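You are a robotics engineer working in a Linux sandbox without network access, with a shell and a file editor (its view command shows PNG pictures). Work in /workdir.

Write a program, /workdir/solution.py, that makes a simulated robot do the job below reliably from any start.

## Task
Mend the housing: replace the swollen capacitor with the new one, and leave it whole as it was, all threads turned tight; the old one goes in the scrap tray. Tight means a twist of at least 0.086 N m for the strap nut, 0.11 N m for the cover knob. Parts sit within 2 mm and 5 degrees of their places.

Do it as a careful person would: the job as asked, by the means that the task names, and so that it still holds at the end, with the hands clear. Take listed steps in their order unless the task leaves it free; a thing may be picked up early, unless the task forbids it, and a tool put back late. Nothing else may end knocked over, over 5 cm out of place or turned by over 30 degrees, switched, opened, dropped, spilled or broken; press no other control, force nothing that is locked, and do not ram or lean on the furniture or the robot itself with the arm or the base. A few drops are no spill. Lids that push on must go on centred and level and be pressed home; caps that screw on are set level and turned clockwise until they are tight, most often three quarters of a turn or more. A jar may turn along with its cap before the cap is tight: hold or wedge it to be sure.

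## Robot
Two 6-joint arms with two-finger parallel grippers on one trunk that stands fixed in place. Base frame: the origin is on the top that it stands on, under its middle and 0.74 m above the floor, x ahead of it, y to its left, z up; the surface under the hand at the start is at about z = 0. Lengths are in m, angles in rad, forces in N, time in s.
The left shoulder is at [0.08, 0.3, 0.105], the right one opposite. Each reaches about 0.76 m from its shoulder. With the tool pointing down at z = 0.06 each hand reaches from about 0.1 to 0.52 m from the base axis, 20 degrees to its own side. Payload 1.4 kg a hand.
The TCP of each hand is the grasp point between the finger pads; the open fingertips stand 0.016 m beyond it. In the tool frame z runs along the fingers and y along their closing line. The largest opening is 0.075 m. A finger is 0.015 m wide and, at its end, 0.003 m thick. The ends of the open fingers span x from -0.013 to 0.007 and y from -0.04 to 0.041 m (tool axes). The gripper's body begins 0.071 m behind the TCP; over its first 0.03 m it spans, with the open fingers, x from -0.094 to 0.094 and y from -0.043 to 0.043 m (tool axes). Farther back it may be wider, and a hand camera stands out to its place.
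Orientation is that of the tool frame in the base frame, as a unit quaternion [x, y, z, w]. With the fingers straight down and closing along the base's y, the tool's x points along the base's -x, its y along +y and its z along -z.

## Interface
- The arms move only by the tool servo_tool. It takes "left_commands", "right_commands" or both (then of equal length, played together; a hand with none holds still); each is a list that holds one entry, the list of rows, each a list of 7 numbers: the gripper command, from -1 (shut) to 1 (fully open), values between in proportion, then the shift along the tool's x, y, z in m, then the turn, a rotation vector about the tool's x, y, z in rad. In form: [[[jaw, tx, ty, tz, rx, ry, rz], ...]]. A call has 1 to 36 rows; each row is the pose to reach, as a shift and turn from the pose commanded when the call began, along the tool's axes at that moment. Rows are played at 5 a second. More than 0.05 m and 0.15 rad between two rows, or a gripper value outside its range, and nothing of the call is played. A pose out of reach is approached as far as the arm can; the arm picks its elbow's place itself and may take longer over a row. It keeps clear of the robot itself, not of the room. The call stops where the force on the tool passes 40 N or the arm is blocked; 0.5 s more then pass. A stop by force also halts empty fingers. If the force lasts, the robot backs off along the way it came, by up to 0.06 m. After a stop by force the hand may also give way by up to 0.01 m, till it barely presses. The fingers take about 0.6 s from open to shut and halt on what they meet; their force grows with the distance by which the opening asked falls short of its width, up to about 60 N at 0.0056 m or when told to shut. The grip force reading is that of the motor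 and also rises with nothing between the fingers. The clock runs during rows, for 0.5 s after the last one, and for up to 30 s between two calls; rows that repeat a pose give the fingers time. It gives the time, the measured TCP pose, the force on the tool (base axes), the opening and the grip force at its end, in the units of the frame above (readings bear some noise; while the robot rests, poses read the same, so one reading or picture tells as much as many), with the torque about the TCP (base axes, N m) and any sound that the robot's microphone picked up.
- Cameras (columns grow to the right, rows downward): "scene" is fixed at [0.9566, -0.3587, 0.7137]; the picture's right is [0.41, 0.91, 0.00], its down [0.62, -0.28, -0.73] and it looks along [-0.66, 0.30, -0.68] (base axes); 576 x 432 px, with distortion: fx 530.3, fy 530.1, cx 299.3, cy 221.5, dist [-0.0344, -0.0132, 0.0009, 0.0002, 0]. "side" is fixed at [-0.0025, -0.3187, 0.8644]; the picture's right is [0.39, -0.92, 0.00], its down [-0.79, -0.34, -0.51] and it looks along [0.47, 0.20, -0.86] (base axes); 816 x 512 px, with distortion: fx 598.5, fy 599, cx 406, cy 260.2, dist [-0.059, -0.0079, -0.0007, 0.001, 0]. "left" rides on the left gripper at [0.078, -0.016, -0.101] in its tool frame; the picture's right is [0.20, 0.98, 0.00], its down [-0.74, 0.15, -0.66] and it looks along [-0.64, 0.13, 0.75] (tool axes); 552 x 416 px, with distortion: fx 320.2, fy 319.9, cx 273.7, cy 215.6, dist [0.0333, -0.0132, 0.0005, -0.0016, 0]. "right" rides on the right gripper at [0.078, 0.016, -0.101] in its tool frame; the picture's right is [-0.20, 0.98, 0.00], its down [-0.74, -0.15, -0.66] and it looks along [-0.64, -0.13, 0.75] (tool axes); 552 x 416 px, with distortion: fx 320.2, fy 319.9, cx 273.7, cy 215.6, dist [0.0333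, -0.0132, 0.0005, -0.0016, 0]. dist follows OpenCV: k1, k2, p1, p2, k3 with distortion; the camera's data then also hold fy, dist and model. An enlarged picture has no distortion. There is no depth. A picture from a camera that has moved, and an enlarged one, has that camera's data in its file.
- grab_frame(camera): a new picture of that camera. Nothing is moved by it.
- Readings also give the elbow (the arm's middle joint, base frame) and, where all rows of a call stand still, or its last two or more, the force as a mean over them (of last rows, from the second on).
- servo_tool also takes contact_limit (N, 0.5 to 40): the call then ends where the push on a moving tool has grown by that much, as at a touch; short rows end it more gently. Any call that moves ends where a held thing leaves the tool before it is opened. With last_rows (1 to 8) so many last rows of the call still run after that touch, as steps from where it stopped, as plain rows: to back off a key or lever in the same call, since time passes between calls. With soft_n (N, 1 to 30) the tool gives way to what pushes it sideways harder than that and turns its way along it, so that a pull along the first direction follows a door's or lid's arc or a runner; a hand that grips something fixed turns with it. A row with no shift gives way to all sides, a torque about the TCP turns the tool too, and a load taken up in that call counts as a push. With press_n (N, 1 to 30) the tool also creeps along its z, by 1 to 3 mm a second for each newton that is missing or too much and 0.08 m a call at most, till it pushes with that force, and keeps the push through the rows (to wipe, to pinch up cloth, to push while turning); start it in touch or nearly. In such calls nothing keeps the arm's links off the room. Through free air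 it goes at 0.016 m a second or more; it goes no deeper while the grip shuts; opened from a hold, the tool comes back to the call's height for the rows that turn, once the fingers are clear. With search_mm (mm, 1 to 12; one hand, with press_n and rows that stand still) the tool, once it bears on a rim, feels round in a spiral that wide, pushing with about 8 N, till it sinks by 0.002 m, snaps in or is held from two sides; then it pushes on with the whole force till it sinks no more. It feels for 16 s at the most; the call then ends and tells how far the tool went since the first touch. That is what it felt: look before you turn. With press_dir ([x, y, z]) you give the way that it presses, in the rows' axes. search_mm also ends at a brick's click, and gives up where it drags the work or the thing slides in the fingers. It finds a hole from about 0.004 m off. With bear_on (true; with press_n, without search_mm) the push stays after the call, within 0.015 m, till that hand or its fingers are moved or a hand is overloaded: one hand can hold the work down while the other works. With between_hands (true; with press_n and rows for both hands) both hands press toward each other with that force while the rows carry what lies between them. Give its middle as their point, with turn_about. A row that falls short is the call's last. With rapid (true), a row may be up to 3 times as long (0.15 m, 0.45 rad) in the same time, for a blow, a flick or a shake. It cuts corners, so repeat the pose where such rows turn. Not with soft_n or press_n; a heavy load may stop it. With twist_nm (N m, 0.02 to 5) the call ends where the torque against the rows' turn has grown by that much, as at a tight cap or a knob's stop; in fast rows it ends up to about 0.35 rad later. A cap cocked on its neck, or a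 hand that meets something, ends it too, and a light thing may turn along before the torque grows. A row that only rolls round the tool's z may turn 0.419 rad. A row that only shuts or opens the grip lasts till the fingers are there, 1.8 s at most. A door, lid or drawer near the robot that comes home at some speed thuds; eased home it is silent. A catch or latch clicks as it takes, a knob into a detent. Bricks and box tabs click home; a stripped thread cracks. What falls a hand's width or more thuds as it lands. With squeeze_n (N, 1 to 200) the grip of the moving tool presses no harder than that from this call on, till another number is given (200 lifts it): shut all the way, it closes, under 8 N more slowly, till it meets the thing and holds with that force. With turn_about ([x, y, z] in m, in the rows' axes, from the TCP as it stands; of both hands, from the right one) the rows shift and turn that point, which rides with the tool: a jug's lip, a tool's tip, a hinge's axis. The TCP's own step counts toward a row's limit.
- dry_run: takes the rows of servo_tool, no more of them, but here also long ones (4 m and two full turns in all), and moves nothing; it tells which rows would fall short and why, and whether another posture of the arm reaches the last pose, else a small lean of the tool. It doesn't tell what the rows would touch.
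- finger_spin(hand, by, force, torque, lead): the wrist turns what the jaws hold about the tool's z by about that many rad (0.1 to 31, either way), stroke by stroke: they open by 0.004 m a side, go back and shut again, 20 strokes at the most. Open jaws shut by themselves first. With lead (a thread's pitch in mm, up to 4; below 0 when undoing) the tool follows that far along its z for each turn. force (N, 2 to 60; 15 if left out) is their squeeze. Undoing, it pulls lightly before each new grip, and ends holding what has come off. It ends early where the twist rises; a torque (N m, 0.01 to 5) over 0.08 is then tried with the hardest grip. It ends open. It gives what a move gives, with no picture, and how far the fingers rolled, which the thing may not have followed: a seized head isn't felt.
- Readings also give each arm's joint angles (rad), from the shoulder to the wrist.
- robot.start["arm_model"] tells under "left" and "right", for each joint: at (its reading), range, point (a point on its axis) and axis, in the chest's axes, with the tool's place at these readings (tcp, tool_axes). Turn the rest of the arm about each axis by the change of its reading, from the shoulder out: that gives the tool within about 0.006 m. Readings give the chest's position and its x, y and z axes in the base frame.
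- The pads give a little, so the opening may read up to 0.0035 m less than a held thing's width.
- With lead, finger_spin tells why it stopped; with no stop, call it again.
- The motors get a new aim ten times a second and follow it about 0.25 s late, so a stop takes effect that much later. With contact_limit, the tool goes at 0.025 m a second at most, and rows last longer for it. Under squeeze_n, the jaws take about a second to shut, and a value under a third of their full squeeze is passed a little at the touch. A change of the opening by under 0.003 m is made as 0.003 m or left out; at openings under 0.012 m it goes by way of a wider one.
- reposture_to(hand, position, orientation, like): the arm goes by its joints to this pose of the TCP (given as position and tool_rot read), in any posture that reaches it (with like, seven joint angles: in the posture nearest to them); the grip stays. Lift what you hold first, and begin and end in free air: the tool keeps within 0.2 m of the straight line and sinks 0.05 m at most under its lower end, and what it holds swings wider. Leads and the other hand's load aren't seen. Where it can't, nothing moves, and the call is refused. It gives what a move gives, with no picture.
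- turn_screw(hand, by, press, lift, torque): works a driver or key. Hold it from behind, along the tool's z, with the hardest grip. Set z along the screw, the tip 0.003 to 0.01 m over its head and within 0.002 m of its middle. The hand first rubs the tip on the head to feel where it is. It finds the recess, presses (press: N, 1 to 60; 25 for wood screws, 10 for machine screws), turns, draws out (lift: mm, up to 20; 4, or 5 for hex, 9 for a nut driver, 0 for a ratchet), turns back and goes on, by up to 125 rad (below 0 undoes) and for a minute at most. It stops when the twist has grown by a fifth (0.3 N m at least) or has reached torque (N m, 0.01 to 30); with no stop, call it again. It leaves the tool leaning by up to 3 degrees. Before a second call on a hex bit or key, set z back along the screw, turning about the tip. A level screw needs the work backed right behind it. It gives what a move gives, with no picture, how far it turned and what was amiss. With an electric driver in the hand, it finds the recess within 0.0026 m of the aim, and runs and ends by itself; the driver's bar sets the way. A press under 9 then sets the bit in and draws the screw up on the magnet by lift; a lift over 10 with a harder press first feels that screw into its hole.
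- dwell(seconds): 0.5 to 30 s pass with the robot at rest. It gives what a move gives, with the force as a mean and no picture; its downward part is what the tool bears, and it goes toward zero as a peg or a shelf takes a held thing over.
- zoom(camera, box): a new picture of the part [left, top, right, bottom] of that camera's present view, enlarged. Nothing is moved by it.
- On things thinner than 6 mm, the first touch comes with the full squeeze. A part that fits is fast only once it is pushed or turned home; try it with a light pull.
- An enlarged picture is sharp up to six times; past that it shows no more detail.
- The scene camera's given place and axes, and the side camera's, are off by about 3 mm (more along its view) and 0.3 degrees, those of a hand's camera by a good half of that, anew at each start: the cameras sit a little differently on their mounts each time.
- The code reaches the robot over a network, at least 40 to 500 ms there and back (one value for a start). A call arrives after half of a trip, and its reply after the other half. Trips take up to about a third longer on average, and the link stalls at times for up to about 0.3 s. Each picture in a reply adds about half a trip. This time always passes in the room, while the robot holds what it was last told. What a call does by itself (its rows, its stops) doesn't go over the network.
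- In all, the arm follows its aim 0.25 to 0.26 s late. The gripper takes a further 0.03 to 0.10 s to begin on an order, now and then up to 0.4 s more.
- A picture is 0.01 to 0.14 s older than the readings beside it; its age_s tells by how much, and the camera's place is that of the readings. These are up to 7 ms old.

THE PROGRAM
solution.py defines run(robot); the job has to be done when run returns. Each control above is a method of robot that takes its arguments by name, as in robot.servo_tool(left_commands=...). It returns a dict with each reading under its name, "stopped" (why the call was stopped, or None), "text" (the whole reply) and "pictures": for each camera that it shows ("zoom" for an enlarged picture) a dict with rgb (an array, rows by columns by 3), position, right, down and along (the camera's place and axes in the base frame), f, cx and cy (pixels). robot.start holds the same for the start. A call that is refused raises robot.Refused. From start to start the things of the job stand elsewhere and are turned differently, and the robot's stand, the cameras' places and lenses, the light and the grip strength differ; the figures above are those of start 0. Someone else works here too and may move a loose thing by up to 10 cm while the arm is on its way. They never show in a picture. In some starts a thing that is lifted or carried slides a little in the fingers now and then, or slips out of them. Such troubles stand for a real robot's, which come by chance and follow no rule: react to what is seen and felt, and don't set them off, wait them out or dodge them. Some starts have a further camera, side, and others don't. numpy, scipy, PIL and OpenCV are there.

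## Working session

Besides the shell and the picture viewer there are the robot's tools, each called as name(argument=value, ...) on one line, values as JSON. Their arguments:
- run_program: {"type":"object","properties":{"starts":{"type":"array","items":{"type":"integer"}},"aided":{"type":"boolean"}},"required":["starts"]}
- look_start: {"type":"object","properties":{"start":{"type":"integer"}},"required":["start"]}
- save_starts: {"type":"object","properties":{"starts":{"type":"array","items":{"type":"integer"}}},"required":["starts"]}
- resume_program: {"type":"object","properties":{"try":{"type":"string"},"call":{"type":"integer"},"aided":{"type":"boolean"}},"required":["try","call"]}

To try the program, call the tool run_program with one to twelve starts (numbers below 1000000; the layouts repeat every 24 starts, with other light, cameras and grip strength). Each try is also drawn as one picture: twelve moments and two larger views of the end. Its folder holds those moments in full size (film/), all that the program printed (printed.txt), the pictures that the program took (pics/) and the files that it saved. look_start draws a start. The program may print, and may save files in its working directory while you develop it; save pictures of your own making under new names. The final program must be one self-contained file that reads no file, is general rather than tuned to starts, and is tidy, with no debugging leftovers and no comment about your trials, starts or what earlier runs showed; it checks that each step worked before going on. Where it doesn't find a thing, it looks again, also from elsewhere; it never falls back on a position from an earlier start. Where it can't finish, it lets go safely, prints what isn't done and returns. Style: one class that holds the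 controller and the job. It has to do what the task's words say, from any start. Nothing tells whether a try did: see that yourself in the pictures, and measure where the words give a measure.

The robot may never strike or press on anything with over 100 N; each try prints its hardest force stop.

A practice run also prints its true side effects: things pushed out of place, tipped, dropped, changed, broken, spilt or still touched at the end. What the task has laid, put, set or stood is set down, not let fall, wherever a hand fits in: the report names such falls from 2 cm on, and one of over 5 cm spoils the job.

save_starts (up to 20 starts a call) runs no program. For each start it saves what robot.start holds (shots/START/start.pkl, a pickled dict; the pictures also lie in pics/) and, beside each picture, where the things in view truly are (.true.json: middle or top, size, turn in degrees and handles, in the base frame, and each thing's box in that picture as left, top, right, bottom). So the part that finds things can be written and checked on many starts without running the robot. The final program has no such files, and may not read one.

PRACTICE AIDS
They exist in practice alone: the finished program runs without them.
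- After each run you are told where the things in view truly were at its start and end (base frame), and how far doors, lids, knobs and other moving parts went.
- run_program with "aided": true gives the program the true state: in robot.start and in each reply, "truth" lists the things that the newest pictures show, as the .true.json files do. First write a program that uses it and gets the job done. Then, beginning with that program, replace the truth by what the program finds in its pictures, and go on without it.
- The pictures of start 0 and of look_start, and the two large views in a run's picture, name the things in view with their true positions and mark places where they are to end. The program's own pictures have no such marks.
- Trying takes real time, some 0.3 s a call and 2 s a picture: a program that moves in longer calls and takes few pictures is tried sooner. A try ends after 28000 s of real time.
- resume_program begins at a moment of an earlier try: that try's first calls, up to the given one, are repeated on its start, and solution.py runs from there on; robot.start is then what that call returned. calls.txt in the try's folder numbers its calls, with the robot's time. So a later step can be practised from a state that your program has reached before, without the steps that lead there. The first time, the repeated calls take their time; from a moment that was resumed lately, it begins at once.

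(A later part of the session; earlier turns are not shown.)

```bash
cd /workdir && ls && wc -l src/*.py && cat mk.sh && cat dev/mix.py
```

```text
__pycache__
dev
mk.sh
pics
runs
shots
solution.py
src
start0
tmp
   165 src/a_geom.py
   321 src/b_vision.py
   111 src/c_world.py
   244 src/d_parts.py
   301 src/e_control.py
   235 src/f_plan.py
   265 src/g_find.py
   574 src/h_skills.py
  2216 total
#!/bin/bash
# mk.sh dev files... -> solution.py
cd /workdir; cat src/[a-z]_*.py "$@" > solution.py; python3 -m py_compile solution.py && echo ok


# ---- development only
import pickle, time, traceback, glob, io, os, gzip
np.set_printoptions(precision=1, suppress=True, linewidth=170)
KINDS={k:globals()[k] for k in 'HOUSING TRAY BOARD LEAFLET COVER KNOB NUT STRAP CAPACITOR SWOLLEN'.split()}
class Pk(pickle.Pickler):
    def persistent_id(s,o): return next((k for k,v in KINDS.items() if v is o),None)
class Un(pickle.Unpickler):
    def persistent_load(s,k): return KINDS[k]
class Proxy:
    def __init__(s,robot): s.r=robot; s.start=robot.start; s.Refused=robot.Refused; s.n=0; s.truth={}
    def __getattr__(s,k):
        f=getattr(s.r,k)
        def g(**a):
            r=f(**a); s.n+=1
            for k,t in enumerate(r.get('truth') or []): s.truth[t['name']+(str(k%2) if 'nut' in t['name'] else '')]=t
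            return r
        return g
FITS=[]; _fit=fit_shape
def fit_shape(views,shape,*a,**k):
    f=_fit(views,shape,*a,**k); f.view=views[0]; f.shape=shape; FITS.append(f); del FITS[:-200]; return f
TRACE=open('trace.txt','w'); LOG=open('log.pkl','wb'); LASTV=[None]
def record(*x): Pk(LOG).dump(x); LOG.flush()
class Dev(Job):
    def __init__(s,robot,resume=None):
        robot=Proxy(robot); s.first=0; s.nv=0; s.t0=time.time()
        if resume:
            d=Un(gzip.open('/workdir/runs/%s/%d.ck'%resume,'rb')).load(); robot.start=dict(robot.start,**d.pop('start')); robot.n=d.pop('n'); vars(s).update(dict(barred=[],sounds=''),**d); [(vars(t).setdefault('misses',0),vars(t).setdefault('doubts',0)) for t in s.things.values()]; s.robot=robot; s.first=resume[1]+(resume[0]<'039' and resume[1]>2)
            for a in s.arms.values(): a.skin=hand_skin(a.mount)
            s.cells=lattice((0.15, 0), 0.7, 0.005)
        else: super().__init__(robot)
    def log(s,*a): print('%d %.0f'%(s.robot.n,s.reading['t']),*a,file=TRACE,flush=True)
    def checkpoint(s,name):
        d={k:v for k,v in vars(s).items() if k not in('robot','t0','cells')}; d['reading']={k:v for k,v in s.reading.items() if k!='pictures'}
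        for a in s.arms.values(): a.lens.rgb=a.lens.image=a.lens.blind=None
        with gzip.open('%s.ck'%name,'wb',1) as f: Pk(f).dump(dict(d,start=dict(s.robot.start,pictures=dict.fromkeys(s.robot.start['pictures'])),n=s.robot.n))
    def steps(s):
        def wrap_(k,words,step):
            def f(*a):
                if s.first<=k:
                    s.first=k+1; s.checkpoint(k); s.log('== STEP',k,words,'real %.0f'%(time.time()-s.t0))
                try: return step(*a)
                except (Mishap,Unfinished) as e:
                    s.log('!!',type(e).__name__,str(e)[:90],'@','>'.join(x.name for x in traceback.extract_tb(e.__traceback__)[1:] if x.name not in('g','f'))); s.checkpoint(100+s.robot.n); raise
            return f
        return [(w,wrap_(k,w,st),*n) for k,(w,st,*n) in enumerate(super().steps())][s.first:LAST]
    def look(s,*a,**k):
        v=super().look(*a,**k); v.n=s.nv=s.nv+1; v.call=s.robot.n; LASTV[0]=v
        d={k:x for k,x in vars(v).items() if k not in('image','rgb','blind')}
        record('view',dict(d,rgb=cv2.imencode('.png',v.rgb)[1],blind=cv2.imencode('.png',v.blind)[1],mount=s.camera_mount(),truth=s.robot.truth)); return v
    def command(s,rows,bound=False,**o):
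        try: return super().command(rows,bound,**o)
        finally:
            r=s.reading; h=s.arm.side; extra=[l for l in r['text'].split('\n') if 'heard' in l or 'short' in l]
            record('call',dict(n=s.robot.n,side=h,rows=rows,o=o,tool=s.tool(),lead=s.arm.lead,housing=s.housing(),rd={k:v for k,v in r.items() if k not in('pictures','truth')}))
            if extra or r['stopped'] and 'torque grew' not in r['stopped']: s.log('   call',str(r['stopped'])[:70],*[x[-90:] for x in extra],'F',np.array(r[h+'_wrist_force']))
    def press(s,goal,depth,*a,**k):
        h=super().press(goal,depth,*a,**k); s.log('  press %.0f -> %.1f'%(depth*1e3,h*1e3),'off',difference(s.tool(),goal)[:2]*1e3,'F',s.value('wrist_force'),sys._getframe(1).f_code.co_name); return h
    def follow(s,poses,**o):
        r=super().follow(poses,**o)
        if sys._getframe(1).f_code.co_name=='close': s.log('  rock h %.1f'%((s.tool()[2,3]-poses[-1][2,3])*1e3+1),'F',s.value('wrist_force'))
        return r
    def grasp(s,t,w):
        s.log(' grasp',t.name,'lean %.0f r %.0f'%(np.arccos(-s.tool()[2,2])/DEG,s.reach(s.tool()[:3,3])*1e3))
        super().grasp(t,w); s.log('   gap %.1f/%.1f'%(s.gap()*1e3,w*1e3))
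    def missed(s,t,w): s.log('   MISS gap %.1f/%.1f'%(s.gap()*1e3,w*1e3)); super().missed(t,w)
    def reach_into(s,t,aim): s.log('  reach_into'); super().reach_into(t,aim)
    def turning_range(s,t):
        r=super().turning_range(t); s.log('  range lean %.2f span %.2f'%(r[0],r[2]-r[1])); return r
    def release(s,holder,place,o):
        s.log(' release',s.held.name,holder,place[:3,3]*1e3,'tilt %.0f'%(np.arccos(min(1,place[2,2]))/DEG)); super().release(holder,place,o)
    def stroke(s,t,grip,a,b,rise,pull=0.0,*x,**k):
        r=super().stroke(t,grip,a,b,rise,pull,*x,**k); d=carry(s.tool(),TIP)-s.place_on_thread(t)-t.kind.hold*EZ
        s.log('  %s %.2f pull %.0f raised %.1f d%s gap %.1f Tz %.2f'%('stroke' if k.get('bound') else 'back',s.hand_yaw()-a,pull*1e3,t.raised*1e3,d*1e3,s.gap()*1e3,s.value('wrist_torque')[2]),'STOP' if r else '')
        return r
import sys
def traced(name,what):
    def g(s,*a,**k):
        t=s.things['housing'] if what=='housing' else s.held if what=='held' else a[0] if what=='arg' else None
        FITS.clear(); P=(t.local if what=='held' else s.place(t)) if t else None; r='raised'
        try: r=getattr(Job,name)(s,*a,**k); return r
        finally:
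            out=''; v=LASTV[0]
            if t: Q=t.local if what=='held' else s.place(t); d=difference(Q,P); out='%s d%s r%s'%(t.name,d[:3]*1e3,d[3:]/DEG)
            F=[f for f in FITS if f.view.rgb is v.rgb]
            if F:
                f=next((f for f in F if t and np.allclose(f.place[:3,3],t.local[:3,3])),None) or max(F[-(3 if name=='sight_seated' else 12):],key=lambda f:f.support)
                im=v.rgb.copy(); im[v.blind>0]=(im[v.blind>0]*.7+[40,0,40]).astype(np.uint8)
                for u in trace(f.view,f.shape,f.place)[1]: cv2.circle(im,tuple(np.round(u*16).astype(int)),16,(0,255,0),-1,cv2.LINE_AA,4)
                cv2.imwrite('v%03d.jpg'%v.n,im[...,::-1]); out+=' sup %.2f n%d v%d'%(f.support,f.count,v.n)
            if t: record('sight',dict(fn=name,name=t.name,kind=t.kind,prior=P,after=Q,v=v.n,square=getattr(t,'square',None)))
            if what in('arg','housing'):
                m=s.middle(t); c=[x for n,x in s.robot.truth.items() if 'centre' in x and {'old':'swollen','housing':'brown'}.get(t.name.split()[0],t.name.split()[0]) in n and not(t.name=='cover' and 'knob' in n)]
                if c:
                    x=min(c,key=lambda x:np.linalg.norm(m-x['centre'])); out+=' err%s'%((m-x['centre'])*1e3).round()
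                    if x['tilt'] or Q[2,2]<.99: out+=' tilt %.0f/%.0f'%(np.arccos(min(1,Q[2,2]))/DEG,x['tilt'])
            if what=='housing' and s.sightings: out+=' mis %.0f'%s.sightings[-1].misfit
            s.log('  '+name,'' if r is True or r is np.True_ or r is None else 'h %.1f tilt %.1f'%(r[0]*1e3,r[1]/DEG) if isinstance(r,tuple) else str(r),out); FITS.clear()
    setattr(Dev,name,g)
for n,w in(('sight_housing','housing'),('scan_housing','housing'),('sight_held','held'),('sight','arg'),('make_out','arg'),('spot','arg'),('sight_flat','arg'),('find_camera',None),('sight_seated','arg')):
    if hasattr(Job,n): traced(n,w)
RESUME=None; LAST=None
def run(robot):
    j=Dev(robot,RESUME)
    try: j.mend()
    finally: j.log('== END')
```

```bash
cd /workdir && cat src/h_skills.py
```

```text
    # -------------------------------------------------------------- taking and leaving things

    def grasp(self, thing, width):
        """Shut the fingers on a thing and check that it is there; a thing that lies tumbled may be caught askew."""
        place, size = self.place(thing), thing.kind.size
        self.set_jaw(squeeze_n=thing.kind.squeeze)
        thing.square = abs(self.gap() - width) < 0.002 + 0.04 * width
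        if not (thing.square or not self.standing(thing) and 0.8 * size.min() < self.gap() < np.linalg.norm(size)):
            self.missed(thing, width)
        local = inverse(self.tool()) @ place
        thing.width, thing.local = self.gap(), squared(thing.kind, local) if thing.square else local
        thing.holder, self.held = "hand", thing

    def missed(self, thing, width):
        """Draw back from a thing that the fingers did not get hold of."""
        self.set_jaw(min(WIDE, max(self.gap(), width) + 0.007))
        if thing.holder == "housing":
            self.rise(HOVER)
            self.sight_seated(thing)
        else:
            thing.sure = False
            self.slide(shifted(self.tool(), self.backing(self.tool())))
        raise Mishap(f"the fingers missed the {thing.name}")

    def release(self, holder, place, opening):
        self.slide(self.tool())
        self.held.holder, self.held.local, self.held, self.barred = holder, place, None, []
        self.set_jaw(opening)

    def lose(self, thing):
        """Note that a thing has fallen from where it was."""
        thing.local, thing.holder, thing.sure = flattened(self.place(thing)), "table", False
        self.held = None

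    def pick(self, thing, goal, width, opening):
        """Pick a thing up from the table, following it with the camera on the way down."""
        self.set_jaw(opening)
        self.travel(shifted(goal, self.backing(goal)))
        for share, reach in ((0.45, 0.014), (0.0, 0.006)):
            before = self.place(thing)
            if not self.sight(thing, reach) and thing.doubts < 2:
                thing.sure, thing.doubts = False, thing.doubts + 1
                raise Mishap(f"the {thing.name} is not where it was")
            middle, turn = carry(before, thing.kind.middle), difference(self.place(thing), before)[3:]
            if np.linalg.norm(turn * (1, 1, 0.6)) > 0.25:
                raise Mishap(f"the {thing.name} lies otherwise than it seemed")
            goal = shifted(about(middle, turn[2]) @ goal, self.middle(thing) - middle)
            aim = self.within_reach(goal)
            self.slide(shifted(aim, share * self.backing(aim)), 0.008)
        self.settle(aim, 0.7 * MM)
        thing.doubts = 0
        if self.off(aim) > 0.006 or not self.standing(thing):
            self.barred.append(self.joints())
        if self.off(aim) > 0.006:
            self.missed(thing, width)
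        self.grasp(thing, width)
        self.barred = []
        self.slide(self.within_reach(shifted(self.tool(), self.backing(aim))), 0.01)

    def set_down(self, plan, floor=0.0):
        """Lower the held thing until it bears on the floor, in the first pose that the plan gives for its grip, and let go."""
        thing = self.held
        opening = max(thing.width + 0.012, thing.kind.opening)
        goal = self.approach(plan(inverse(thing.local), opening), self.backing)
        if goal is None:
            raise Mishap(f"there is no place to leave the {thing.name}")
        before = thing.local
        seen = self.sight_held()
        if np.linalg.norm(difference(thing.local, before)[3:]) > 2 * DEG and (goal @ before)[2, 2] > 0.99:
            goal = self.approach([*islice(plan(inverse(thing.local), opening), 1), goal], self.backing)
        goal = shifted(goal, (floor - carry(goal @ thing.local, thing.kind.skin)[:, 2].min()) * EZ)
        self.slide(shifted(goal, 0.012 * EZ), 0.015)
        heights = (self.press(goal, depth, 0.004) + depth for depth in (0.004, 0.009, 0.014))
        if not any(height > 0.0025 for height in heights) or self.tool()[2, 3] > goal[2, 3] + 0.01:
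            self.bare &= np.linalg.norm((self.cells - goal[:3, 3])[:, :2], axis=1) > 0.05
            self.barred.append(self.joints())
            self.slide(shifted(goal, self.backing(goal)))
            raise Mishap(f"the {thing.name} did not come to rest on the table")
        place = self.place(thing)
        standing = seen and place[2, 2] > 0.99
        self.release("table", upright(place[:3, 3], heading(place[:3, 0])) if standing else place, opening)
        thing.sure = seen
        self.slide(shifted(self.tool(), self.backing(goal)), 0.012)

    def park(self):
        """Leave the held thing upright on the table, if possible where the camera will see it as the hand comes back."""
        thing = self.held
        spots, solids = self.spots(thing, self.middle(thing)), self.obstacles(thing)

        def plan(grip, opening):
            for goal in self.landings(thing, grip, EZ, spots[:20], opening):
                if self.unscreened(goal, carry(goal @ inverse(grip), thing.kind.middle), solids):
                    yield goal
            yield from self.landings(thing, grip, EZ, spots, opening)

        self.set_down(plan)

    def standing(self, thing):
        return thing.local[2, 2] > 0.9999

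    def first_grip(self, thing):
        """The best way to pick up a thing as it lies."""
        solids, grips = self.obstacles(), self.rough_grips(thing)
        floor = min(0.0, carry(self.place(thing), thing.kind.skin)[:, 2].min()) + 2.5 * MM
        for margin, elbow in ((2 * MM, 0.4), (MM, 0.0)):
            for goal, width, opening in grips:
                if self.access(goal, self.backing(goal), opening, solids, margin, floor, elbow):
                    return goal, width, opening
        if self.barred:
            self.barred = []
            return self.first_grip(thing)
        raise Unfinished(f"the {thing.name} lies where the hand cannot take it")

    def fitting_grip(self, thing):
        """A pose in which the hand can take a standing part so as to fit it, and the turn that it will have on its seat; or None."""
        place, kind, solids = self.place(thing), thing.kind, self.obstacles(thing)
        leans = self.turning_range(thing)[:1] if kind.pitch else None
        goals = [goal for goal in self.holds(thing, place, leans)
                 if self.access(goal, self.backing(goal), kind.opening, solids, 2 * MM, place[2, 3] + 2 * MM, 0.4)]
        goals.sort(key=lambda goal: not self.unscreened(goal, self.middle(thing), solids))
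        return next(((goal, turn) for turn, goal in product((0, np.pi) if kind.period else ROLLS, goals) if kind.pitch
                     or self.fits_seat(thing, self.home(thing) @ upright(CENTRE, turn) @ inverse(place) @ goal)), None)

    def righting(self, thing):
        """A plan for leaving a thing upright where the hand can take it again, or else lying so that it can be stood up."""
        spots, solids, kind = self.spots(thing, self.housing()[:3, 3]), self.obstacles(thing), thing.kind
        up = self.place(thing)[2, :3]
        back = (up if abs(up[2]) < 0.7 else -thing.local[2, :3]) * (1, 1, 0)
        lying = max((EX, -EX, EY, -EY), key=lambda axis: axis @ back) if kind.period else unit(back)

        def plan(grip, opening):
            firm = thing.square and grip[2, 2] < -np.cos(50 * DEG)
            for goal in self.landings(thing, grip, EZ, spots, opening, 0.006) if firm else ():
                holds = self.holds(thing, goal @ inverse(grip), (0.2,))
                if any(abs(wrap(facing(hold) - self.outward(hold[:3, 3]))) < 1.75
                       and self.access(hold, self.backing(hold), kind.opening, solids, 0.008) for hold in holds):
                    yield goal
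            for room, tilt in product((0.02, 0.008, None), (0, 0.15, 0.3)):
                for goal in self.landings(thing, grip, unit(lying - tilt * grip[:3, 2]), spots, opening):
                    place = goal @ inverse(grip)
                    steep = tip_at(carry(place, kind.middle) + 0.008 * EZ, heading(-place[:3, 2]), 51 * DEG)
                    handy = abs(wrap(facing(steep) - self.outward(steep[:3, 3]))) < 1.1
                    if room is None or handy and self.access(steep, self.backing(steep), opening, solids, room):
                        yield goal
        return plan

    def stand_up(self, thing, handy):
        """See to it that a thing stands upright where handy finds a use for it, and give what that finds."""
        for _ in range(6):
            if not self.held:
                if not thing.sure:
                    self.locate(thing)
                if self.standing(thing) and (found := handy(thing)):
                    return found
                self.pick(thing, *self.first_grip(thing))
                self.sight_held()
            self.set_down(self.righting(thing))
            thing.sure = thing.sure and self.sight(thing)
        raise Mishap(f"the {thing.name} does not stay upright")

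    def fetch(self, thing):
        """Pick a part up from the table in a grip with which it can be fitted."""
        goal, thing.turn = self.stand_up(thing, self.fitting_grip)
        self.pick(thing, goal, thing.kind.width, thing.kind.opening + 0.004)

    # -------------------------------------------------------------- working in the housing

    def reach_into(self, thing, aim):
        """Bring the open fingers round a part of the housing, never pushing on where they land on something; aim gives their pose."""
        self.set_jaw(thing.kind.opening)
        self.travel(shifted(aim(), HOVER * EZ))
        for _ in range(4):
            self.check_housing()
            self.slide(shifted(aim(), 0.014 * EZ), 0.01)
            self.settle(shifted(aim(), 0.014 * EZ), 0.7 * MM, 2)
            if self.press(aim(), 0, 0.005) < 0.003:
                return self.settle(aim(), tries=2)
            self.rise(HOVER - 0.005)
        raise Mishap(f"the fingers do not get round the {thing.name}")

    def draw_out(self, thing):
        """Lift the held part straight off its seat, pulling harder step by step if it sticks."""
        start = self.tool()
        clear = self.home(thing)[2, 3] + thing.kind.entry + 0.008 - self.place(thing)[2, 3]
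        for pull, pace in ((0.012, 0.003), (0.017, 0.05), (0.022, 0.05), (0.027, 0.05)):
            self.slide(self.within_reach(shifted(start, pull * EZ)), pace, bound=True)
            if self.tool()[2, 3] > start[2, 3] + 0.007:
                return self.rise(max(start[2, 3] + clear - self.tool()[2, 3], 0.003))
        self.slide(start, bound=True)
        self.release("housing", thing.seat, thing.kind.opening)
        raise Mishap(f"the {thing.name} does not come off")

    def lift_off(self, thing):
        goal = next((goal for goal in self.holds(thing, self.home(thing)) if self.fits_seat(thing, goal)), None)
        if goal is None:
            raise Unfinished(f"the hand cannot get at the {thing.name}")
        grip = inverse(self.housing()) @ goal
        self.reach_into(thing, lambda: self.housing() @ grip)
        self.grasp(thing, thing.kind.width)
        self.draw_out(thing)

    def stroke(self, thing, grip, start, end, rise, pull=0.0, arch=0.0, step=0.27, **options):
        """Turn the hand round a thread from one yaw to another, holding its part at grip and following its rise."""
        axis, count = self.place_on_thread(thing), int(abs(end - start) / step) + 1
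        steps = [(share, arch * min(1, 4 * share, 4 - 4 * share)) for share in np.linspace(0, 1, count + 1)[1:]]
        steps += [(1, pull / 2), (1, pull)] if pull else []
        poses = [upright(axis + (share * rise + extra) * EZ, start + share * (end - start)) @ grip for share, extra in steps]
        return self.follow(poses, **({"rapid": True} if step > 0.14 else {}), **options)

    def regrip(self, thing, grip, yaw, look):
        """Bring the open fingers round a nut or the knob at this yaw, for the next stroke."""
        def aim():
            return upright(self.place_on_thread(thing), yaw) @ grip

        if self.off(upright(self.place_on_thread(thing), self.hand_yaw()) @ grip) < 0.008:
            self.stroke(thing, grip, self.hand_yaw(), yaw, 0, arch=0.004, jaw=jaw_for(thing.kind.opening))
            if self.off(aim()) < 0.004:
                if look:
                    self.check_housing()
                self.settle(aim(), MM, 1)
                if self.off(aim()) < 0.003:
                    return
            self.rise(HOVER)
        self.reach_into(thing, aim)

    def place_on_thread(self, thing):
        return self.home(thing)[:3, 3] + thing.raised * EZ

    def unscrew(self, thing):
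        """Turn a nut or the knob until it comes off in the fingers."""
        kind = thing.kind
        lean, first, last = self.turning_range(thing)
        grip, rise = tip_at(kind.hold * EZ, 0, lean), kind.pitch * (last - first) / (2 * np.pi)
        for count in range(int(3 * kind.rest / rise)):
            self.regrip(thing, grip, first, count % 4 == 1)
            pull = 0.006 * (thing.raised + rise > 0.55 * kind.rest)
            self.stroke(thing, grip, first, last, rise, pull, jaw=-1.0, bound=True, squeeze_n=kind.squeeze)
            if self.gap() < 0.7 * kind.width:
                self.missed(thing, kind.width)
            thing.raised = min(thing.raised + rise, kind.rest)
            if pull and self.tool()[2, 3] > self.place_on_thread(thing)[2] + grip[2, 3] + 0.6 * pull:
                thing.holder, thing.local, thing.width, thing.square, self.held = "hand", inverse(grip), self.gap(), True, thing
                return self.draw_out(thing)
        raise Unfinished(f"the {thing.name} does not come loose")

    def take_off(self, thing):
        if thing.holder == "housing":
            (self.unscrew if thing.kind.pitch else self.lift_off)(thing)
        if thing.holder == "hand":
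            self.park()
        if not (self.closed() or self.yaw_known):
            self.study_housing()

    def scrap(self, thing):
        """Pull the old capacitor and set it down in the tray."""
        tray = self.things["tray"]
        if thing.holder == "housing":
            self.lift_off(thing)
        elif thing.holder == "table":
            self.locate(thing)
            if self.in_tray(thing):
                return
            self.pick(thing, *self.first_grip(thing))
        self.locate(tray)
        self.set_down(self.binning(thing), 0.004)
        self.reserved.pop(thing.name, None)

    def in_tray(self, thing):
        return (np.abs(carry(inverse(self.place(self.things["tray"])), self.middle(thing))[:2]) < (0.06, 0.05)).all()

    def binning(self, thing):
        """A plan for leaving a capacitor in the tray, as upright and as near its middle as the arm can."""
        tray = self.things["tray"]
        offsets = sorted(([x, y, 0.004] for x in np.linspace(-0.032, 0.032, 5) for y in np.linspace(-0.022, 0.022, 3)), key=np.linalg.norm)
        walls = self.solids(tray)[1:]
< truncated lines 277-286 >
...m, rests):
        """Lower the held part onto its seat, feeling round for it; aim gives the part's place, rests whether it has got there."""
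        kind = thing.kind
        over = (kind.entry + 0.006) * EZ
        self.travel(shifted(aim() @ inverse(thing.local), over + 0.002 * EZ))
        for count in range(3 if kind is COVER else 7):
            if count % 2 == 0:
                view = self.look(self.place(thing)[:3, 3] * (1, 1, 0) + 0.05 * EZ, 0.075) if kind is not COVER else None
                if not self.sight_held():
                    break
                if view and not self.sight_housing(view=view):
                    self.check_housing()
            goal = aim() @ inverse(thing.local)
            if count:
                thing.misses += 1
                goal = shifted(goal, PROBES[thing.misses % len(PROBES)] * (1.1 * MM if kind is CAPACITOR else 1.5 * MM))
            if self.straight(goal) is None:
                break
            self.slide(shifted(goal, over - 0.003 * EZ), 0.005)
            self.settle(shifted(goal, over - 0.003 * EZ), 0.35 * MM)
            if rests(goal):
                return
            self.slide(shifted(self.tool(), (goal[2, 3] - self.tool()[2, 3]) * EZ + over), 0.008, bound=True)
        self.park()
        raise Mishap(f"the {thing.name} does not go onto its seat")

    def press(self, goal, depth, pace=0.003):
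        """Push down to this depth under goal, and give the height over goal at which the hand comes to rest."""
        self.slide(shifted(goal, -depth * EZ), pace, bound=True)
        return self.tool()[2, 3] - goal[2, 3]

    def plug_in(self, goal):
        """Press the capacitor into its socket; tells whether it has snapped in or holds against a light pull."""
        self.sounds = ""
        if self.press(goal, 0.007) > CAPACITOR.entry - MM:
            return False
        if self.press(goal, 0.022) < 2.5 * MM and "snap" in self.sounds:
            return True
        return self.press(goal, 0.03) < 2.5 * MM and ("snap" in self.sounds or self.press(goal, -0.007) < 0.003)

    def hang_on(self, goal):
        """Lower the strap over its studs; tells whether it lies on the pillars."""
        return self.press(goal, -0.007) < STRAP.entry - 2.2 * MM and self.press(goal, 0.003) < 1.8 * MM

    def close(self, goal):
        """Lower the cover over the post, and rock it about the post in a spiral until its skirt finds the rim; tells whether it did."""
        if self.press(goal, -0.03, 0.01) > 0.034 or self.press(goal, -0.014, 0.005) > 0.018:
            return False
        boss, light = carry(self.home(self.held), COVER.hold * EZ), shifted(goal, MM * EZ)
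        self.press(light, 0)
        for turns in np.split(np.sqrt(np.arange(1, 85) * 7.0), 6):
            if self.tool()[2, 3] < goal[2, 3] + 3.2 * MM:
                break
            self.follow([pose(boss, rot(0.13 * DEG * turn * level(turn))) @ pose(-boss) @ light for turn in turns], bound=True)
        return self.press(goal, 0.003) < 2.8 * MM

    def fit(self, thing):
        """Put the held capacitor, strap or cover in its place."""
        rests = self.plug_in if thing.kind is CAPACITOR else self.hang_on if thing.kind is STRAP else self.close
        self.seat(thing, lambda: self.home(thing) @ upright(CENTRE, thing.turn), rests)
        self.release("housing", thing.seat, thing.kind.opening)

    def start_thread(self, thing):
        """Set the held nut or knob on its thread and turn it until the thread holds it."""
        kind = thing.kind
        _, first, last = self.turning_range(thing)

        def aim():
            return upright(self.home(thing)[:3, 3], last - facing(inverse(thing.local)))

        def rests(goal):
            height = self.press(shifted(goal, kind.rest * EZ), 0.003)
            if height > 0.003:
                return False
            thing.raised = kind.rest + height
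            start = self.hand_yaw()
            grip = inverse(upright(self.place_on_thread(thing), start)) @ self.tool()
            thing.holder, thing.local, held, self.held = "housing", thing.seat, thing.local, None
            self.stroke(thing, shifted(grip, -0.002 * EZ), start, first, 0, 0.009, bound=True)
            thing.holder, thing.local, self.held = "hand", held, thing
            if self.tool()[2, 3] < (self.place_on_thread(thing) + grip[:3, 3])[2] + 0.0035:
                return True
            self.slide(shifted(self.tool(), 0.005 * EZ))
            self.stroke(thing, shifted(grip, 0.012 * EZ), first, last, 0)
            return False

        self.seat(thing, aim, rests)
        thing.raised = kind.rest - kind.pitch * (last - first) / (2 * np.pi)
        self.release("housing", thing.seat, kind.opening)

    def resists(self, thing, grip, yaw, squeeze):
        """Turn a thread on from this yaw in short steps until it bears its full twist; tells whether it does."""
        self.set_jaw(squeeze_n=squeeze)
        if self.gap() < 0.7 * thing.kind.width:
            self.missed(thing, thing.kind.width)
        for start in yaw - 0.12 * np.arange(9):
            self.stroke(thing, grip, start, start - 0.12, 0, step=0.1, bound=True)
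            if -self.value("wrist_torque") @ self.tool()[:3, 2] > thing.kind.twist:
                return True
        return False

    def tighten(self, thing):
        """Turn a nut or the knob down until a twist stops the hand, and then on until it is felt to be tight."""
        kind = thing.kind
        lean, first, last = self.turning_range(thing)
        grip, hard, stopped = tip_at(kind.hold * EZ, 0, lean), 0, None
        for count in range(int(3 * kind.rest / kind.pitch * 2 * np.pi / (last - first))):
            self.regrip(thing, grip, last, count % 4 == 1)
            squeeze = 40 if hard < 5 else 60
            if stopped:
                if self.resists(thing, grip, last, squeeze):
                    return self.set_jaw(kind.opening)
                stopped = None
            else:
                drop = min(thing.raised, kind.pitch * (last - first) / (2 * np.pi))
                loose = thing.raised - drop > 0.8 * kind.pitch
                options = dict(squeeze_n=kind.squeeze) if loose else dict(squeeze_n=squeeze, step=0.135, twist_nm=0.7 * kind.twist)
                stopped = self.stroke(thing, grip, last, first, -drop, jaw=-1.0, bound=True, **options) or hard > 6
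                if self.gap() < 0.7 * kind.width:
                    self.missed(thing, kind.width)
            thing.raised = max(0.0, thing.raised - kind.pitch * (last - self.hand_yaw()) / (2 * np.pi))
            hard += not thing.raised
        raise Unfinished(f"the {thing.name} does not get tight")

    def put_on(self, thing):
        """Fit a part, and take it off again for another try if it is seen not to sit right."""
        if thing.holder != "housing":
            self.fetch(thing)
            (self.start_thread if thing.kind.pitch else self.fit)(thing)
        if thing.kind.pitch:
            self.tighten(thing)
        self.rise(HOVER)
        height, tilt = self.sight_seated(thing)
        if height > 2.5 * MM or tilt > 5 * DEG:
            thing.raised = min(max(height, 0.0), thing.kind.rest)
            self.take_off(thing)
            raise Mishap(f"the {thing.name} did not sit right")
        self.reserved.pop(thing.name, None)

    # -------------------------------------------------------------- the whole job

    def lookouts(self):
        """High poses of the hand from which its camera overlooks the table."""
        base = self.arm.points[0] * (1, 1, 0)
        inward = -np.sign(base[1])
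        goals = (self.steepest(base + 0.28 * level(inward * turn) + 0.4 * EZ, roll) for turn in (0.0, 0.9, -0.9, 1.7) for roll in (1.8, -1.8))
        return (goal for goal in goals if goal is not None)

    def take_stock(self):
        """Find the things, moving the arms out of the way and looking from the hands where some are hidden."""
        views = self.room_views()
        missing = self.survey(views)
        near = self.middle(self.things["housing"]) if "housing" in self.things else CENTRE
        for self.arm in sorted(self.arms.values(), key=lambda arm: self.reach(near, arm)):
            for goal in self.lookouts() if missing else ():
                self.travel(goal)
                missing = self.survey(self.room_views()) and self.survey([self.look()])
                if not missing:
                    break
        if set(missing) - {"leaflet"}:
            raise Unfinished(f"not found: {', '.join(missing)}")
        self.map_table(views)

    def choose_arm(self):
        """Take the arm that reaches everything best, and put the other out of its way."""
        points = np.array([self.middle(self.things[name]) for name in ("housing", "tray", "new capacitor")])
        arm, idle = sorted(self.arms.values(), key=lambda arm: (self.reach(points, arm) * (1.55, 1.03, 1)).max())
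        hand = self.read_pose(idle)[:3, 3]
        if np.linalg.norm((points - hand)[:, :2], axis=1).min() < 0.27 and self.reach(points, idle).min() < 0.33:
            self.arm = idle
            turn = max(np.linspace(-1.6, 1.6, 9), key=lambda turn: np.linalg.norm(points - idle.points[0] - 0.25 * level(turn), axis=1).min())
            self.travel(self.steepest(idle.points[0] * (1, 1, 0) + 0.25 * level(turn) + 0.32 * EZ))
        self.arm = arm
        housing = self.things["housing"]
        arm.guess[SITE] = arm.fix[SITE] = (*housing.local[:2, 3], 0)
        housing.holder, housing.local = "housing", np.eye(4)
        for name, (kind, seat) in PARTS.items():
            self.things.setdefault(name, new_thing(name, kind, "housing", pose(seat))).seat = pose(seat)

    def study_housing(self):
        """Look at the housing from several sides, which shows how the arm's readings err."""
        found, camera_known = 0, self.arm.lens_shift.any()
        self.set_jaw(WIDE)
        for rolls in ((0, 0.4, -0.4), (1.2, 0.8, 0.4), (-1.2, -0.8, -0.4), (0, 0.4, -0.4)):
            point = self.housing()[:3, 3] + (0.06 if found < 3 else 0.045) * EZ
            goal = next((goal for roll in rolls for goal in self.vantages(point, 0.1, [roll])), None)
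            if goal is not None:
                self.travel(goal)
                camera_known = camera_known or self.find_camera()
                found += self.sight_housing(0.03 if found < 2 else 0.01)
        if found < 2:
            self.things["housing"].sure = False
            raise Mishap("the housing is not where it was")

    def find_housing(self):
        """Find the housing again after it has been moved."""
        self.withdraw()
        self.scan_housing(self.room_views())
        if self.held:
            self.park()
        self.set_jaw(WIDE)
        self.approach(self.vantages(self.housing()[:3, 3] + 0.06 * EZ, 0.15))
        self.scan_housing([self.look()])
        self.things["housing"].sure = True
        self.study_housing()

    def recoil(self):
        """Let go of what is fixed, and lift the hand clear of where it was at work."""
        if not self.held and self.arm.jaw < 0 and self.gap() > (self.arm.jaw + 1) * WIDE / 2 + 0.003:
            self.set_jaw(self.gap() + 0.007)
        if self.tool()[2, 3] < 0.125:
            self.rise(HOVER)

    def attempt(self, step, *arguments):
        """Do a step, and do it again after a mishap."""
        for count in range(8):
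            try:
                if count:
                    self.recoil()
                if "housing" in self.things and not self.things["housing"].sure:
                    self.find_housing()
                return step(*arguments)
            except Mishap as mishap:
                print(f"Trying again: {mishap}.")
                reason = mishap
        raise Unfinished(reason)

    def reserve(self):
        """Keep room for the hand at the tray and for the cover on the table."""
        old, cover = self.things["old capacitor"], self.things["cover"]
        goal = next(self.binning(old)(tip_at(CAPACITOR.hold * EZ, np.pi / 2, 0.1), 0.05), None)
        if goal is not None:
            self.reserved[old.name] = carry(goal, self.hand_points(0.05)), []
        for spot in self.spots(cover, self.housing()[:3, 3])[:1]:
            self.reserved[cover.name] = np.zeros((0, 3)), self.solids(cover, pose(spot))

    def withdraw(self):
        """Take the hand up and away from everything."""
        base = self.arm.points[0] * (1, 1, 0)
        self.travel(self.steepest(base + 0.25 * level(self.outward(self.tool()[:3, 3])) + 0.22 * EZ))

    def find_spare(self, thing):
        """Find the new capacitor, and make sure of the board on or beside which it lies."""
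        self.locate(thing)
        board = self.things.get("board") or new_thing("board", BOARD, sure=False)
        if not board.sure:
            view = self.look()
            for foot in self.patches(board, view, self.middle(thing), 0.13)[:1]:
                if not self.sight_flat(board, view, 0.04, foot) and board.local is None:
                    board.local = upright(foot)
                self.things["board"] = board

    def prepare(self):
        """Share out the room on the table, and stand the new capacitor ready."""
        new = self.things["new capacitor"]
        self.map_table(self.room_views())
        self.reserve()
        self.stand_up(new, lambda thing: self.reach(self.middle(thing)) < 0.45)
        holds = self.holds(new, self.place(new), (0.1,))
        self.reserved[new.name] = np.vstack([carry(hold, self.hand_points(0.05)) for hold in holds]), []

    def steps(self):
        names = list(PARTS)[:5]
        return ([("find the things", self.take_stock), ("choose an arm", self.choose_arm), ("measure the housing", self.study_housing),
                 ("find the new capacitor", self.find_spare, "new capacitor"), ("stand the new capacitor ready", self.prepare)]
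                + [(f"take the {name} off", self.take_off, name) for name in names]
                + [("put the old capacitor in the tray", self.scrap, "old capacitor")]
                + [(f"fit the {name}", self.put_on, name) for name in ["new capacitor"] + names[::-1]] + [("clear the hands", self.withdraw)])

    def give_up(self):
        """Leave what is held, and take the hand away."""
        for step in [self.recoil] + ([self.park] if self.held else []) + [self.withdraw]:
            with suppress(Unfinished, Mishap, self.robot.Refused):
                step()

    def mend(self):
        steps = self.steps()
        for index, (_, step, *names) in enumerate(steps):
            try:
                self.attempt(step, *(self.things[name] for name in names))
            except (Unfinished, self.robot.Refused) as reason:
                self.give_up()
                print(f"Stopped: {reason}. Not done: {'; '.join(words for words, *_ in steps[index:])}.")
                return
        print("The capacitor is replaced and the housing is closed and tight.")


def run(robot):
    Job(robot).mend()
```

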